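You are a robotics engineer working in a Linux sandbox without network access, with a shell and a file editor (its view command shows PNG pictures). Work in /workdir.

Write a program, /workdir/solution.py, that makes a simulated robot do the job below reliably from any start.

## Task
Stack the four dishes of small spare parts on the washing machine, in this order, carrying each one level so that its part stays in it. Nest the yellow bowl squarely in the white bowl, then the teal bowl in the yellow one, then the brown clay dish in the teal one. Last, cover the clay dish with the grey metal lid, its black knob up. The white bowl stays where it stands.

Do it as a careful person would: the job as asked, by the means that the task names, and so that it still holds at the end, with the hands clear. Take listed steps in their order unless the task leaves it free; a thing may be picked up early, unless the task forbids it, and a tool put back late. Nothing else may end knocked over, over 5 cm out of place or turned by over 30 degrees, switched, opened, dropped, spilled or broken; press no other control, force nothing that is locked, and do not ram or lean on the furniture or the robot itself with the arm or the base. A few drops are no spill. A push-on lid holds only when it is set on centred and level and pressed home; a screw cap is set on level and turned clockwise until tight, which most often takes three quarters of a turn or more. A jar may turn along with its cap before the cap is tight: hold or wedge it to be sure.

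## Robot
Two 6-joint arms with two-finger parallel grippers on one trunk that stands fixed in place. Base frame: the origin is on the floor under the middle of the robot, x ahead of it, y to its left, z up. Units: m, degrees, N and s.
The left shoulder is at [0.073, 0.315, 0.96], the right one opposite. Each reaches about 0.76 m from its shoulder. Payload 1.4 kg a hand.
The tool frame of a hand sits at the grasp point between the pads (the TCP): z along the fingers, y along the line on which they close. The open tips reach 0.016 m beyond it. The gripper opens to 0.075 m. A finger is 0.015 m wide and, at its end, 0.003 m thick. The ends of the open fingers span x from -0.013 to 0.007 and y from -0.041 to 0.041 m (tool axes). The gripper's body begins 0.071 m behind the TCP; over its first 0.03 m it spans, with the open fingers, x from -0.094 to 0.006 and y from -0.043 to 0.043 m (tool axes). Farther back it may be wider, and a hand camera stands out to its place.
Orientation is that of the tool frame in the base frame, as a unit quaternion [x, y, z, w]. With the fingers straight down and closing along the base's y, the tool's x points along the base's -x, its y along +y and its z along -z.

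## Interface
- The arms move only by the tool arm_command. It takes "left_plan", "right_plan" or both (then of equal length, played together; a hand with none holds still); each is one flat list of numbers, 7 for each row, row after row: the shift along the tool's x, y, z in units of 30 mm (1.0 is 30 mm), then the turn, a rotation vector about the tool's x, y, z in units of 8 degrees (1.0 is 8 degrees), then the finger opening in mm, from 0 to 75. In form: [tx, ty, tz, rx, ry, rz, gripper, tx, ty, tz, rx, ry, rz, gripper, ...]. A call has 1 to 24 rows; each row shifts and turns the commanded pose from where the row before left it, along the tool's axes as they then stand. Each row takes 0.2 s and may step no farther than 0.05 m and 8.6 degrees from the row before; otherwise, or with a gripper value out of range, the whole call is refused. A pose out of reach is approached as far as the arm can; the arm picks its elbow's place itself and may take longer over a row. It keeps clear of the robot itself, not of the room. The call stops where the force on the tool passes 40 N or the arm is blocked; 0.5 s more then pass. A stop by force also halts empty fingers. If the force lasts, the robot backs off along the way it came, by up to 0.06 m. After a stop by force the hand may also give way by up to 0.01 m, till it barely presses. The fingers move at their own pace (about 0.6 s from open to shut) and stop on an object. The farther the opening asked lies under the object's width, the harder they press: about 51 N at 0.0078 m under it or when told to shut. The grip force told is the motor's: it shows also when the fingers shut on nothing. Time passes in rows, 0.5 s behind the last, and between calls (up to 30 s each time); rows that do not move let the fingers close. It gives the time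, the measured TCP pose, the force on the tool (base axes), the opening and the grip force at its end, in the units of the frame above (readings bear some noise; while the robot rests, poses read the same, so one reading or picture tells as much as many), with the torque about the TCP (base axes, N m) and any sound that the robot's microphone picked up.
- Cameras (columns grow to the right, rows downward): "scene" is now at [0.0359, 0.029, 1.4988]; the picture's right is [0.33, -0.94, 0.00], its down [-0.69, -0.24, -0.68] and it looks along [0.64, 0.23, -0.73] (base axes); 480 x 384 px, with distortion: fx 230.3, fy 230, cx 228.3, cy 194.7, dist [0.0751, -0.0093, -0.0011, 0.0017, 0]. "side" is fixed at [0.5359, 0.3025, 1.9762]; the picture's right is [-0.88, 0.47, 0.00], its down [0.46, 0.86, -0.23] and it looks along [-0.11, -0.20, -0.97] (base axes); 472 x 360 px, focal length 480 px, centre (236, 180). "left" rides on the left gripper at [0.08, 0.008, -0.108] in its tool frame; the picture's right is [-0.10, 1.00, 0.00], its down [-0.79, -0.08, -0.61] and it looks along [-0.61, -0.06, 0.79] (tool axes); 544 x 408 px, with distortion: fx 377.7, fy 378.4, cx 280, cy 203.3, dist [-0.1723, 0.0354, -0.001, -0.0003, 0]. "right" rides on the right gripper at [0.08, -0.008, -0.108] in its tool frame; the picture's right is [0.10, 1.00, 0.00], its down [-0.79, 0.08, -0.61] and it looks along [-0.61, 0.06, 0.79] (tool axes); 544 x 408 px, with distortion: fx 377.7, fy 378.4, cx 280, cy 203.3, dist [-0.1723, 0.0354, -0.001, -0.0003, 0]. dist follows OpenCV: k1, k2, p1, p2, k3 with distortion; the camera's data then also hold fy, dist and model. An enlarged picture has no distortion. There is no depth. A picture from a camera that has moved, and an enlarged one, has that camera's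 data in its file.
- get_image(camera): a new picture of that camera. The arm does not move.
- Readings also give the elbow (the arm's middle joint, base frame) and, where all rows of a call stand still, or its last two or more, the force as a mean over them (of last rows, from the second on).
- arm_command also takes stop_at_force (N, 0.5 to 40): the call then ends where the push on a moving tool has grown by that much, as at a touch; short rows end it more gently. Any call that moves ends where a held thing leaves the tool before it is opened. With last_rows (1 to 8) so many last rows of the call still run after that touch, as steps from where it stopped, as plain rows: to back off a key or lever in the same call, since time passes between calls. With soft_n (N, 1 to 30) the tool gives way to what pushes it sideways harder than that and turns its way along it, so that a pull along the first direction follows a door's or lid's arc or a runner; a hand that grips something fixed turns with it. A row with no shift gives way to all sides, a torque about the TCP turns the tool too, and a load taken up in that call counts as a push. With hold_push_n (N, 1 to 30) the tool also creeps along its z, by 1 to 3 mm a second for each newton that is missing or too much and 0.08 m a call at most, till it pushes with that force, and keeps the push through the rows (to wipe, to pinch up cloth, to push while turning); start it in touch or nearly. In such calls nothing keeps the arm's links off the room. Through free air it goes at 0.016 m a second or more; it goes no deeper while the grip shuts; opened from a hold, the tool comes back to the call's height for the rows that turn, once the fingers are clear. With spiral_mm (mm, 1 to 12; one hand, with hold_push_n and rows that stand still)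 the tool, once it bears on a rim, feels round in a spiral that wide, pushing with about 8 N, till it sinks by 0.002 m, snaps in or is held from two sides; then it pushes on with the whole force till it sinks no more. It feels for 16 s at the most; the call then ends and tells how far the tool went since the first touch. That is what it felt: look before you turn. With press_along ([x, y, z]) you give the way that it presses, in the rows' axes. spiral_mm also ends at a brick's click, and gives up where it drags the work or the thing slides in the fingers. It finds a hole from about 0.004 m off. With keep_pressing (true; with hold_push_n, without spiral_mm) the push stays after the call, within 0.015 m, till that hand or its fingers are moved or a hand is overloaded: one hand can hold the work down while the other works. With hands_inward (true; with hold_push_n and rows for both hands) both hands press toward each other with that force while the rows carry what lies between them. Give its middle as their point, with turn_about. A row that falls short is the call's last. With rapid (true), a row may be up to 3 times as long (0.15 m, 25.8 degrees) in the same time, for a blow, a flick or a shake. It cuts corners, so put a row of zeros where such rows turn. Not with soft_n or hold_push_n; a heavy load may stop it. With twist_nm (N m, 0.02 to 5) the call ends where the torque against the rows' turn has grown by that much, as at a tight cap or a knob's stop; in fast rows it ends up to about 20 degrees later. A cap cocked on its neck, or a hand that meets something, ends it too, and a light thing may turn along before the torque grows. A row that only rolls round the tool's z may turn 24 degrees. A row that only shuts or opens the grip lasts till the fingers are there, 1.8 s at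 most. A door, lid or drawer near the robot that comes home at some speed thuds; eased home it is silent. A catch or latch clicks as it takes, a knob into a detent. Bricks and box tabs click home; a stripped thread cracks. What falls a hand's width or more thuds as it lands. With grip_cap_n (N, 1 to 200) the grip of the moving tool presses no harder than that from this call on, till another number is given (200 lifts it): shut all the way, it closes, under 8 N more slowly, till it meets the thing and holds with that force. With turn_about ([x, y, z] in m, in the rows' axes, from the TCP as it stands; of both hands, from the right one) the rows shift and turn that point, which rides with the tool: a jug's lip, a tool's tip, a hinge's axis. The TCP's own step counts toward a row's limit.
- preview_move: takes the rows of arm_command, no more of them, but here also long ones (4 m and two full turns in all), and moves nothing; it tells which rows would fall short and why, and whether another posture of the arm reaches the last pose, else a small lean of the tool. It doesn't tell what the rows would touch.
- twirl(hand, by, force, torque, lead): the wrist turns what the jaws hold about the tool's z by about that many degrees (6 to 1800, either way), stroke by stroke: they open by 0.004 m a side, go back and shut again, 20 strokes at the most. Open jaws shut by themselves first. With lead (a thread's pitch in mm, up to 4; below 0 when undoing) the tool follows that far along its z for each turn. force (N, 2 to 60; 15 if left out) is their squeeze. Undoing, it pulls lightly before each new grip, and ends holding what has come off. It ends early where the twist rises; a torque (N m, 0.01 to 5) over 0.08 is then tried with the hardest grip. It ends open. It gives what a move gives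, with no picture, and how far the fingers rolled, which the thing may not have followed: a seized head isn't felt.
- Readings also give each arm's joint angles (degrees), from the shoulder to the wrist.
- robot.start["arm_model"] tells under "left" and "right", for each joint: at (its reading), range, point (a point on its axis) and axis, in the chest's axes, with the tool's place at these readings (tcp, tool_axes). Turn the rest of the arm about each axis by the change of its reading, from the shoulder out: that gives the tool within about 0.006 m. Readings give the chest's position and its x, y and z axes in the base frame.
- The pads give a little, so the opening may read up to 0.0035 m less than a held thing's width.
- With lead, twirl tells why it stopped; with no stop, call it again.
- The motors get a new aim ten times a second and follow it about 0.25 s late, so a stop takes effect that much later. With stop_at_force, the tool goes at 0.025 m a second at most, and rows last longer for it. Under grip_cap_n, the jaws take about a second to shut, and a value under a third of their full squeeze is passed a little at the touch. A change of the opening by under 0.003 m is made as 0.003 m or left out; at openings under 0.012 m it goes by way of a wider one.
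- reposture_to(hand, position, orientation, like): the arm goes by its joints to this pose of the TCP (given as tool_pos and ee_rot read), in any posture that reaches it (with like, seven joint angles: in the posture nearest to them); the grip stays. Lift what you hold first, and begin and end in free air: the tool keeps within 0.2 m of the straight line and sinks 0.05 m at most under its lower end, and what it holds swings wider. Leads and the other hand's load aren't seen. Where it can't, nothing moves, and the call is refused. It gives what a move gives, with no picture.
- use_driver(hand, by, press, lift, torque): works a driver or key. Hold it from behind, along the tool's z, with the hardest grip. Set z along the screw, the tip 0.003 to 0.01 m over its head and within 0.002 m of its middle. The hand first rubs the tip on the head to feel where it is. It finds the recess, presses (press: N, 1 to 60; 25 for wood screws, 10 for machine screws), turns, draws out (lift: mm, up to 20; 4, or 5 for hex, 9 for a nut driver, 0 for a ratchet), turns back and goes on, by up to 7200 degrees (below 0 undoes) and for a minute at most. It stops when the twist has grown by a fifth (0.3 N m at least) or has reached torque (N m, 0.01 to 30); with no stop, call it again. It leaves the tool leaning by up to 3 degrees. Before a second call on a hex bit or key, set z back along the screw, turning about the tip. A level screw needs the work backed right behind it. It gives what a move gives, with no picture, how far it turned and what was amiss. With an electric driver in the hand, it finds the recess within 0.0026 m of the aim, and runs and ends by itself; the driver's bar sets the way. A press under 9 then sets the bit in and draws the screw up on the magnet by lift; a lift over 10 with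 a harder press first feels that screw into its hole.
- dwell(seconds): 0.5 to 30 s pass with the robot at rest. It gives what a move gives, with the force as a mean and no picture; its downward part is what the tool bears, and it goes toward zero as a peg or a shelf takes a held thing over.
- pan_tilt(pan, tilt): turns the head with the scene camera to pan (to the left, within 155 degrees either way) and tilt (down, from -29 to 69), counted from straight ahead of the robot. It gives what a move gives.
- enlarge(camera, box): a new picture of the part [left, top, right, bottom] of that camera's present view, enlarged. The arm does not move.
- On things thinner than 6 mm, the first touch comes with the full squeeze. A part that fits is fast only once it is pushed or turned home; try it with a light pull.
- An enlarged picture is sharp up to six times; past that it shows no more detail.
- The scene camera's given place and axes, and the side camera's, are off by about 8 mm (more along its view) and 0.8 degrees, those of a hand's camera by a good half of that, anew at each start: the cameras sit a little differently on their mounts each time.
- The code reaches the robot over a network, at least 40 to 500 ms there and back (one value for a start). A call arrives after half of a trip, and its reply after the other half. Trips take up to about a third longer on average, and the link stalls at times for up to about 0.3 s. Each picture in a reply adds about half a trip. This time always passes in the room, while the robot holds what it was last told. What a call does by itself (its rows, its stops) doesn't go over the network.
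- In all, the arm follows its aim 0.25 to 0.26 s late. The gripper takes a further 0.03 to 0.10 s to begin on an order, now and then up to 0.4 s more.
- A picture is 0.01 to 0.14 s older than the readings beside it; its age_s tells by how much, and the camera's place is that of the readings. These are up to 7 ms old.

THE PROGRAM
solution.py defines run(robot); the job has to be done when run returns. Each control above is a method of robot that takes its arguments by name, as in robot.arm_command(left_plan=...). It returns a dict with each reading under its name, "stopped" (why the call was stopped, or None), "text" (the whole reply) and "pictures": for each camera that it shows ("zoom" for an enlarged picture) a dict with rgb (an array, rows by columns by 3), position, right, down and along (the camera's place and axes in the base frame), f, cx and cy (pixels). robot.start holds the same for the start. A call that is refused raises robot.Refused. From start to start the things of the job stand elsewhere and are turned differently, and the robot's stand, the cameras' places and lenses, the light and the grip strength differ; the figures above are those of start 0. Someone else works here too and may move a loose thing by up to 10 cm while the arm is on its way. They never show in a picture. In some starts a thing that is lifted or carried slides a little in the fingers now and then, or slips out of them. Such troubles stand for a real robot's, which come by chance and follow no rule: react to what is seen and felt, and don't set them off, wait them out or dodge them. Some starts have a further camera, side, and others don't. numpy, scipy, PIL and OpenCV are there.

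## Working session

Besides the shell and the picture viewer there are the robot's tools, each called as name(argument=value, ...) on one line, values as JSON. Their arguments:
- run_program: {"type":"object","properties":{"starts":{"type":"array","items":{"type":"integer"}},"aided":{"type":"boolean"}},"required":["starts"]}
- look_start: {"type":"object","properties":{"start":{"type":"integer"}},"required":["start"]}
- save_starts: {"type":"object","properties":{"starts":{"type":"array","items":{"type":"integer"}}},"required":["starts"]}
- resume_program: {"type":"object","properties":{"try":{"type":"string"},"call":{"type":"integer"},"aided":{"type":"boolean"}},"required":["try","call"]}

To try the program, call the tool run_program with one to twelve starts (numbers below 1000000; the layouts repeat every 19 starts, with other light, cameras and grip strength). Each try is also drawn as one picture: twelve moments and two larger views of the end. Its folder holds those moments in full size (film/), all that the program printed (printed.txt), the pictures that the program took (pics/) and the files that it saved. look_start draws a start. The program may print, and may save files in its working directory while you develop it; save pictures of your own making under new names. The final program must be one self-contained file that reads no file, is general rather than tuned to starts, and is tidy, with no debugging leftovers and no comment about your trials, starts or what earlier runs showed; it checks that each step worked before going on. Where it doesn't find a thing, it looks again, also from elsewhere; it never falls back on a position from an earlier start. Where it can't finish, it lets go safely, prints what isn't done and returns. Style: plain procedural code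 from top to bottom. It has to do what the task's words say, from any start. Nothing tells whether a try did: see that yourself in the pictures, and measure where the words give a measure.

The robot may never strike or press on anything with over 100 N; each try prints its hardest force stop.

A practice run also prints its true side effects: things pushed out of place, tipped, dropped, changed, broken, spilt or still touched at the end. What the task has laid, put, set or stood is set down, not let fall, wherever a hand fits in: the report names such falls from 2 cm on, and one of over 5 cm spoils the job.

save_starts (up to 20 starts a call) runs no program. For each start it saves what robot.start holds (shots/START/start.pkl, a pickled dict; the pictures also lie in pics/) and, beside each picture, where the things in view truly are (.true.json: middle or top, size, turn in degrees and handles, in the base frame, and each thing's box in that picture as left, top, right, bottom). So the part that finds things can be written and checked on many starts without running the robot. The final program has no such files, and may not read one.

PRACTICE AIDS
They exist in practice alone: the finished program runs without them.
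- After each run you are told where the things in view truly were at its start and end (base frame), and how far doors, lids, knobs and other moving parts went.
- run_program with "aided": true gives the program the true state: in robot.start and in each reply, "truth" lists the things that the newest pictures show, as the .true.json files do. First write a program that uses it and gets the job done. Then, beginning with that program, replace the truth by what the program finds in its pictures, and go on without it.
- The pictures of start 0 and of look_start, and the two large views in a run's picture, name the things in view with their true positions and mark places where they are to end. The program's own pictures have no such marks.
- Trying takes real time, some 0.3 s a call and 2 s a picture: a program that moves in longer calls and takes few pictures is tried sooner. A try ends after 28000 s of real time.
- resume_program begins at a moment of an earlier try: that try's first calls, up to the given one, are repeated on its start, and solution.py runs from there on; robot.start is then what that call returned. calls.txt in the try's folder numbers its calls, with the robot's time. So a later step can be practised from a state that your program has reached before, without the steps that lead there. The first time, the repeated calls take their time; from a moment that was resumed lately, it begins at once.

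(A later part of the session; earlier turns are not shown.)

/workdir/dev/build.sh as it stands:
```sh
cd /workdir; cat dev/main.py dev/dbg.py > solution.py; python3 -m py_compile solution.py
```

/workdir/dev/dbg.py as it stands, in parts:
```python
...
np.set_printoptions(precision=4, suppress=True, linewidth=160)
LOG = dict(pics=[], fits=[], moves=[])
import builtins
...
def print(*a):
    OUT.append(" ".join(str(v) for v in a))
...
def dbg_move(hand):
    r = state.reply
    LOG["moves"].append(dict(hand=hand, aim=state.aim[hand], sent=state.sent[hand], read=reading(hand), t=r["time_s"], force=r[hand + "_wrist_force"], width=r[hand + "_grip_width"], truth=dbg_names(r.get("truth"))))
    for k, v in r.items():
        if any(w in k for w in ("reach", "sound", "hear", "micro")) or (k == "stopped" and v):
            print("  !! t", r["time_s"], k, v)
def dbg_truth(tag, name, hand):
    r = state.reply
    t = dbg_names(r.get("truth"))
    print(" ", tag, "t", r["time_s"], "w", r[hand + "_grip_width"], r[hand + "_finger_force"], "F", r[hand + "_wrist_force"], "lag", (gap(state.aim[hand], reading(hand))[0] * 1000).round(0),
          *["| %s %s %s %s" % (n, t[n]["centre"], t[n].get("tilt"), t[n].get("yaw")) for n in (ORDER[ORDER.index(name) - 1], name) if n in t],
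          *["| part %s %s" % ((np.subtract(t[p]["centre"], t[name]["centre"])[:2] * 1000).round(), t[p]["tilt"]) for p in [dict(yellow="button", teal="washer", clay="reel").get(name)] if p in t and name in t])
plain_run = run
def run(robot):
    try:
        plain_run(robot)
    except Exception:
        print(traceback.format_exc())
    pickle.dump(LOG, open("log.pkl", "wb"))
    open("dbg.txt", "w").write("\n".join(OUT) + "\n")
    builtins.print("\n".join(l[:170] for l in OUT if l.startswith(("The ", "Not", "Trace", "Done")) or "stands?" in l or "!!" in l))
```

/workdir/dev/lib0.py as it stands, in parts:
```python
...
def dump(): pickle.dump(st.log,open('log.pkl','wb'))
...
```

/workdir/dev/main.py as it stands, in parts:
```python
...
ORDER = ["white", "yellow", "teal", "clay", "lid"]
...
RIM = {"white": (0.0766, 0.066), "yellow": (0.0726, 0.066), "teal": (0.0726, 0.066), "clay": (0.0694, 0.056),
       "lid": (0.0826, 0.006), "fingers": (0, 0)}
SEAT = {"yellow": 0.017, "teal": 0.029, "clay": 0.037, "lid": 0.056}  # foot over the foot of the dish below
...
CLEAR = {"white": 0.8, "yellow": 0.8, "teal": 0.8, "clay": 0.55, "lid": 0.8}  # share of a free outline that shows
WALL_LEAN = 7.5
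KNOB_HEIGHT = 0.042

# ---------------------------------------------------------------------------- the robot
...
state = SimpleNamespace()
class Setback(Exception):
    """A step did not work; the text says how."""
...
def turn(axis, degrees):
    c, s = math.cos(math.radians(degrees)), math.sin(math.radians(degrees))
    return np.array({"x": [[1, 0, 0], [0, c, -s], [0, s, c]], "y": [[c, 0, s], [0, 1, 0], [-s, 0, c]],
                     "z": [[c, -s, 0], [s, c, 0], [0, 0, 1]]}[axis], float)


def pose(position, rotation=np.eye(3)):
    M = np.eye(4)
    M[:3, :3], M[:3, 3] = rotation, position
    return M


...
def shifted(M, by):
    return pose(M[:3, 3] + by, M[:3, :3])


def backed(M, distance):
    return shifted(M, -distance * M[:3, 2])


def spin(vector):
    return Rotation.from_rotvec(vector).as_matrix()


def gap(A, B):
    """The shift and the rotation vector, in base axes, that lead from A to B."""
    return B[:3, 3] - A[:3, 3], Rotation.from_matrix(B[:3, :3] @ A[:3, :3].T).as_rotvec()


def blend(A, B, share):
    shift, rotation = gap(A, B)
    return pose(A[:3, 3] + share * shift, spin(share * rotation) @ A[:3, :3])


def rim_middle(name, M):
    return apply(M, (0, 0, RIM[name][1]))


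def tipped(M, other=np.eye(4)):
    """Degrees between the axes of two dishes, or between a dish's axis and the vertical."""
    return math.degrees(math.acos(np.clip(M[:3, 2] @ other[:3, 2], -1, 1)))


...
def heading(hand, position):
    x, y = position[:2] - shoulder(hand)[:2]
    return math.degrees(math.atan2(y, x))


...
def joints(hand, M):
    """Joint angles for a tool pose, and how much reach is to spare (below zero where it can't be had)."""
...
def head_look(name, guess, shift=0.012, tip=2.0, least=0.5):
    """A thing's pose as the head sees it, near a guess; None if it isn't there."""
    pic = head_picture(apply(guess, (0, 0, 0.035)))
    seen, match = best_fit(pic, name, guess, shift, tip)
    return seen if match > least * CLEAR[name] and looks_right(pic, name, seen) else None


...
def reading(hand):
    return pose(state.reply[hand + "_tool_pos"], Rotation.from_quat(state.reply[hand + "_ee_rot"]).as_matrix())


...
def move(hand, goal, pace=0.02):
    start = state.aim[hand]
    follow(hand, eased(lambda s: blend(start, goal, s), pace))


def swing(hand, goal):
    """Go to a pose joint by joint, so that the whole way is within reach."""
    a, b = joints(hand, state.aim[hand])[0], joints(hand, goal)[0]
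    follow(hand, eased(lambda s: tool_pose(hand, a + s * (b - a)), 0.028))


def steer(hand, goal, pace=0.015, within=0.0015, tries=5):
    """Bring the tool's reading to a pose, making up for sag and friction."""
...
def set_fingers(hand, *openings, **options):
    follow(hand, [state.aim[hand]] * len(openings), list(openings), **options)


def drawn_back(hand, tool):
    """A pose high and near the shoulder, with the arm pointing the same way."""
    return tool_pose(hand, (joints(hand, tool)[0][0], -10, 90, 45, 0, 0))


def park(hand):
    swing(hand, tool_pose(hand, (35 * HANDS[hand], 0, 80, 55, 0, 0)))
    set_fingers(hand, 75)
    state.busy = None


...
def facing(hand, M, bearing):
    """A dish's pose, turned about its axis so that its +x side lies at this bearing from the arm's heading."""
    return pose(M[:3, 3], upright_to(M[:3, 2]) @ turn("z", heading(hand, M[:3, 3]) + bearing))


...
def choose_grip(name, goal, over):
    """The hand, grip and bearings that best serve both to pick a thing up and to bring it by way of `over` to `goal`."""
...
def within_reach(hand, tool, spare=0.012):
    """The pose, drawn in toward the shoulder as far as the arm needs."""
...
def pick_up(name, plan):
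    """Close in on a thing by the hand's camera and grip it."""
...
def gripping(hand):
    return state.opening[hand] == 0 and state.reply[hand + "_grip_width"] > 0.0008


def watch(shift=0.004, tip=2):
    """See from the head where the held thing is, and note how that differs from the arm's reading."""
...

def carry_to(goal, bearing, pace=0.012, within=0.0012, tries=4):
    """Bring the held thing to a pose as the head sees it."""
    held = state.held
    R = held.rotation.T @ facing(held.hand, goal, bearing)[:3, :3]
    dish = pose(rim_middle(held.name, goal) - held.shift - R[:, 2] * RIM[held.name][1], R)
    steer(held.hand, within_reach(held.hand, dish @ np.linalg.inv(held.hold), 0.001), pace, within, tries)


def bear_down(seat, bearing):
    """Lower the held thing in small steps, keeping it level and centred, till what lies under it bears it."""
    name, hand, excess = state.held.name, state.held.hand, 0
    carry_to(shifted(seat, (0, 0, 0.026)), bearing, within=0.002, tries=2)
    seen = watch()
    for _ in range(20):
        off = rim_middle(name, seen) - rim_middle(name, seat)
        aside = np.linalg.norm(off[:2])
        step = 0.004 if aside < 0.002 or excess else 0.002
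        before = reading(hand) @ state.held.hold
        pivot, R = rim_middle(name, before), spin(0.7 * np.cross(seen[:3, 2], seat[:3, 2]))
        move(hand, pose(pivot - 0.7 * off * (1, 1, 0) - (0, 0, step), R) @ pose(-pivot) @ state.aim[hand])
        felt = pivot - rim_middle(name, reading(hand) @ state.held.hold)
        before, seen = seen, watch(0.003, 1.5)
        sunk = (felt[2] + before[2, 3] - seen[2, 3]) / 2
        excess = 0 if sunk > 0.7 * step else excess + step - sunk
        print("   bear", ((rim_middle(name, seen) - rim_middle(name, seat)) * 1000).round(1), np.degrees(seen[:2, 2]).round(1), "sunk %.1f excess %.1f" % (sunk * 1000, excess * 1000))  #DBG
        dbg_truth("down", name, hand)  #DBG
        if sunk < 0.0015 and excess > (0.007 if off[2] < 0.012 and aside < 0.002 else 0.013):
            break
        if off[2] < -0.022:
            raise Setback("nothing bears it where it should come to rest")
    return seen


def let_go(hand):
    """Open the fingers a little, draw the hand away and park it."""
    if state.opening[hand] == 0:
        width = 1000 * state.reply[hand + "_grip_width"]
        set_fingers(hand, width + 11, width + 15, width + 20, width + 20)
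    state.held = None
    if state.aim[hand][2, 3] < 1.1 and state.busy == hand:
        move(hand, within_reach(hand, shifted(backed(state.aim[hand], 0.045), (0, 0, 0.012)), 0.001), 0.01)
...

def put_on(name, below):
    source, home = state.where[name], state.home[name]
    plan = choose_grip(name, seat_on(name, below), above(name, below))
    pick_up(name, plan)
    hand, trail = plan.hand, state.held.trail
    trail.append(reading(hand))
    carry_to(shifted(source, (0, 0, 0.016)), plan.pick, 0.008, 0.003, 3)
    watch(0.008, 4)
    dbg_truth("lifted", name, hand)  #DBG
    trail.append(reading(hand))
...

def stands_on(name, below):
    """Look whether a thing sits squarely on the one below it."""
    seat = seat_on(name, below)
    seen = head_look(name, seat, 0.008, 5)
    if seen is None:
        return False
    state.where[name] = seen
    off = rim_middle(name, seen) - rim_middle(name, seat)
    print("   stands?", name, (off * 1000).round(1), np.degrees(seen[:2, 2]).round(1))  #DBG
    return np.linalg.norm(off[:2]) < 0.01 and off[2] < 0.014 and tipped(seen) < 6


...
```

```bash
cd /workdir && cp dev/main.py dev/main_v12.py && python3 - <<'EOF'
import re
s=open('dev/main.py').read()
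a=s.index('def carry_to(');b=s.index('def stands_on(')
new='''def carry_to(goal, bearing, pace=0.012, within=0.0012, tries=4):
    """Bring the held thing to a pose as the head sees it."""
    held = state.held
    R = held.rotation.T @ facing(held.hand, goal, bearing)[:3, :3]
    dish = pose(rim_middle(held.name, goal) - held.shift - R[:, 2] * RIM[held.name][1], R)
    steer(held.hand, within_reach(held.hand, dish @ np.linalg.inv(held.hold), 0.008), pace, within, tries)


def leaned(M, bearing):
    """A pose of the held thing, tipped back by the few degrees that keep the elbow bent at the end of its reach."""
    held = state.held
    axis = turn("z", heading(held.hand, M[:3, 3]))[:, 1]
    for lean in range(MOST_LEAN + 1):
        goal = pose(M[:3, 3], spin(-math.radians(lean) * axis) @ M[:3, :3])
        if joints(held.hand, facing(held.hand, goal, bearing) @ np.linalg.inv(held.hold))[1] > 0.022:
            break
    return goal


def seat_on(name, below):
    """Where a thing comes to rest on the one below it: bowls level, the lid flat on the rim."""
    base = state.where[below]
    R = base[:3, :3] if name == "lid" else np.eye(3)
    return pose(rim_middle(below, base) + R[:, 2] * (SEAT[name] - RIM[below][1]), R)


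def above(below):
    return pose(rim_middle(below, state.where[below]) + (0, 0, 0.025))


def lift(plan):
    """Take the gripped thing just clear of where it stands and see that it has come along."""
    held = state.held
    held.trail.append(reading(held.hand))
    carry_to(shifted(state.where[held.name], (0, 0, 0.016)), plan.pick, 0.008, 0.003, 3)
    watch(0.008, 4)
    dbg_truth("lifted", held.name, held.hand)  #DBG
    held.trail.append(reading(held.hand))


def bring_over(below, plan):
    """Carry the held thing up beside the stack, then over its middle."""
    held = state.held
    source, over = state.where[held.name], above(below)
    way = (over[:3, 3] - state.home[held.name][:3, 3]) * (1, 1, 0)
    distance = np.linalg.norm(way)
    beside = shifted(over, -way * np.clip(0.175 / distance, 1 - 0.05 / distance, 1))
    if np.linalg.norm(source[:2, 3] - over[:2, 3]) < 0.12:
        halfway = pose((*source[:2, 3], over[2, 3]))
    else:
        halfway = pose(blend(shifted(source, (0, 0, 0.016)), beside, 0.5)[:3, 3])
    carry_to(leaned(halfway, plan.pick), plan.pick, tries=1)
    held.trail.append(reading(held.hand))
    beside = leaned(beside, plan.place)
    carry_to(beside, plan.place, within=0.004, tries=2)
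    watch(0.006, 3)
    dbg_truth("beside", held.name, held.hand)  #DBG
    held.trail.append(reading(held.hand))
    seen = head_look(below, state.where[below], 0.004, 2, 0.7)
    if seen is not None:
        state.where[below] = seen
    over = leaned(above(below), plan.place)
    for share in (0.3, 1):
        carry_to(blend(beside, over, share), plan.place, tries=1)
        dbg_truth("way", held.name, held.hand)  #DBG
    for _ in range(3):
        seen = watch(0.005, 2)
        print("   over", ((seen[:3, 3] - over[:3, 3]) * 1000).round(1), round(tipped(seen), 1))  #DBG
        if np.linalg.norm(gap(seen, over)[0]) < 0.006 and tipped(seen, over) < 2.5:
            break
        carry_to(over, plan.place, within=0.002, tries=2)
    held.trail.append(reading(held.hand))


def bear_down(seat, bearing):
    """Lower the held thing in small steps, keeping it level and centred, till what lies under it bears it."""
    name, hand, excess = state.held.name, state.held.hand, 0
    carry_to(leaned(shifted(seat, (0, 0, 0.026)), bearing), bearing, within=0.002, tries=2)
    seen = watch()
    for _ in range(20):
        off = rim_middle(name, seen) - rim_middle(name, seat)
        aside = np.linalg.norm(off[:2])
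        step = 0.004 if aside < 0.002 or excess else 0.002
        before = reading(hand) @ state.held.hold
        pivot, R = rim_middle(name, before), spin(0.7 * np.cross(seen[:3, 2], seat[:3, 2]))
        move(hand, pose(pivot - 0.7 * off * (1, 1, 0) - (0, 0, step), R) @ pose(-pivot) @ state.aim[hand])
        felt = pivot - rim_middle(name, reading(hand) @ state.held.hold)
        before, seen = seen, watch(0.003, 1.5)
        sunk = (felt[2] + before[2, 3] - seen[2, 3]) / 2
        excess = 0 if sunk > 0.7 * step else excess + step - sunk
        print("   bear", ((rim_middle(name, seen) - rim_middle(name, seat)) * 1000).round(1), np.degrees(seen[:2, 2]).round(1), "sunk %.1f excess %.1f" % (sunk * 1000, excess * 1000))  #DBG
        dbg_truth("down", name, hand)  #DBG
        if sunk < 0.0015 and excess > (0.007 if off[2] < 0.012 and aside < 0.002 else 0.013):
            break
        if off[2] < -0.022:
            raise Setback("nothing bears it where it should come to rest")
    if seen[2, 3] > seat[2, 3] + 0.016:
        raise Setback("it comes to rest too high")


def let_go(hand):
    """Open the fingers a little, draw the hand away and park it."""
    if state.opening[hand] == 0:
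        width = 1000 * state.reply[hand + "_grip_width"]
        set_fingers(hand, width + 11, width + 15, width + 20, width + 20)
    state.held = None
    if state.aim[hand][2, 3] < 1.1 and state.busy == hand:
        move(hand, within_reach(hand, shifted(backed(state.aim[hand], 0.045), (0, 0, 0.012)), 0.008), 0.01)
        move(hand, within_reach(hand, shifted(backed(state.aim[hand], 0.06), (0, 0, 0.02))))
        swing(hand, drawn_back(hand, state.aim[hand]))
    park(hand)


def put_on(name, below):
    plan = choose_grip(name, seat_on(name, below), above(below))
    pick_up(name, plan)
    lift(plan)
    bring_over(below, plan)
    dbg_snap("over " + name, plan)  #DBG
    bear_down(seat_on(name, below), plan.place)
    dbg_truth("seated", name, plan.hand)  #DBG
    dbg_snap("seated " + name, plan)  #DBG
    let_go(plan.hand)
    dbg_truth("clear", name, plan.hand)  #DBG


def back_out():
    """After a setback: put back what is still held the way it came, and take the hand away."""
    for _ in range(4):
        hand = state.busy
        if hand is None:
            return
        try:
            while state.held and gripping(hand) and state.held.trail:
                steer(hand, state.held.trail[-1], 0.012, 0.003, 3)
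                if len(state.held.trail) == 1:
                    move(hand, shifted(state.aim[hand], (0, 0, -0.008)))
                state.held.trail.pop()
            let_go(hand)
        except Setback as setback:
            print(f"Backing out: {setback}.")
    if state.busy:
        raise Setback(f"the {state.busy} arm can't get clear")


'''
s=s[:a]+new+s[b:]
s=s.replace("WALL_LEAN = 7.5\n","WALL_LEAN = 7.5\nMOST_LEAN = 7  # degrees by which a carried dish may be tipped\n")
s=s.replace("""            try:
                put_on(name, below)""","""            dbg_snap("begin " + name, None)  #DBG
            try:
                put_on(name, below)""")
open('dev/main.py','w').write(s)

d=open('dev/dbg.py').read()
d=d.replace("LOG = dict(pics=[], fits=[], moves=[])","LOG = dict(pics=[], fits=[], moves=[], snaps=[])\nCALLS = [0]")
d=d.replace('''plain_run = run
def run(robot):
    try:
        plain_run(robot)''','''def dbg_snap(tag, plan):
    keep = {k: v for k, v in vars(state).items() if k not in ("robot", "reply", "truth")}
    keep["head"] = {k: (np.zeros(v.shape, np.uint8)[:, :, :0] if k == "rgb" else v) for k, v in state.head.items() if k not in ("soft", "dbg")}
    LOG["snaps"].append((tag, CALLS[0], pickle.dumps((keep, plan))))
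    print("snap", tag, "call", CALLS[0])
class Counting:
    def __init__(self, robot):
        self.robot = robot
    def __getattr__(self, name):
        f = getattr(self.robot, name)
        if name in ("start", "Refused"):
            return f
        def call(**k):
            CALLS[0] += 1
            return f(**k)
        return call
def dbg_jumps():
    last = {}
    for m in sorted(LOG["moves"] + LOG["pics"], key=lambda m: m["t"]):
        tools = list(m["tools"].values()) if "tools" in m else [m["read"]]
        for n in ORDER:
            t = m["truth"].get(n)
            if not t:
                continue
            c = np.array(t["centre"])
            near = min(np.linalg.norm(T[:3, 3] - c) for T in tools)
            if n in last and np.linalg.norm(c - last[n][1]) > 0.012 and near > 0.1 and last[n][2] > 0.1:
                print("!! jump", n, "t", last[n][0], m["t"], last[n][1], c, "tool %.2f -> %.2f" % (last[n][2], near))
            last[n] = m["t"], c, near
plain_run = run
def run(robot):
    try:
        plain_run(Counting(robot))''')
d=d.replace('''    pickle.dump(LOG, open("log.pkl", "wb"))''','''    dbg_jumps()
    pickle.dump(LOG, open("log.pkl", "wb"))''')
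d=d.replace('''force=r[hand + "_wrist_force"],''','''force=r[hand + "_wrist_force"], q=r.get(hand + "_joint angles"),''')
d=d.replace('''or "stands?" in l or "!!" in l))''','''or "!!" in l or l.startswith("Back")))''')
open('dev/dbg.py','w').write(d)
EOF
sh dev/build.sh && head -30 runs/012_start17/calls.txt | cut -c1-150
```

```text
1 2.2 s arm_command
2 5.8 s arm_command
3 6.6 s arm_command
4 6.7 s get_image
5 9.0 s arm_command
6 13.2 s arm_command
7 14.0 s arm_command
8 14.1 s get_image
9 14.3 s enlarge
10 14.5 s enlarge
11 14.9 s enlarge
12 15.2 s enlarge
13 15.7 s enlarge
14 16.1 s enlarge
15 19.2 s arm_command
16 21.6 s arm_command
17 23.4 s arm_command
18 23.4 s get_image
19 25.6 s arm_command
20 26.6 s arm_command
21 26.8 s get_image
22 28.7 s arm_command
23 29.7 s arm_command
24 30.8 s arm_command
25 31.8 s arm_command
26 32.8 s arm_command
27 32.9 s get_image
28 34.4 s arm_command
29 37.0 s arm_command
30 38.0 s arm_command
```

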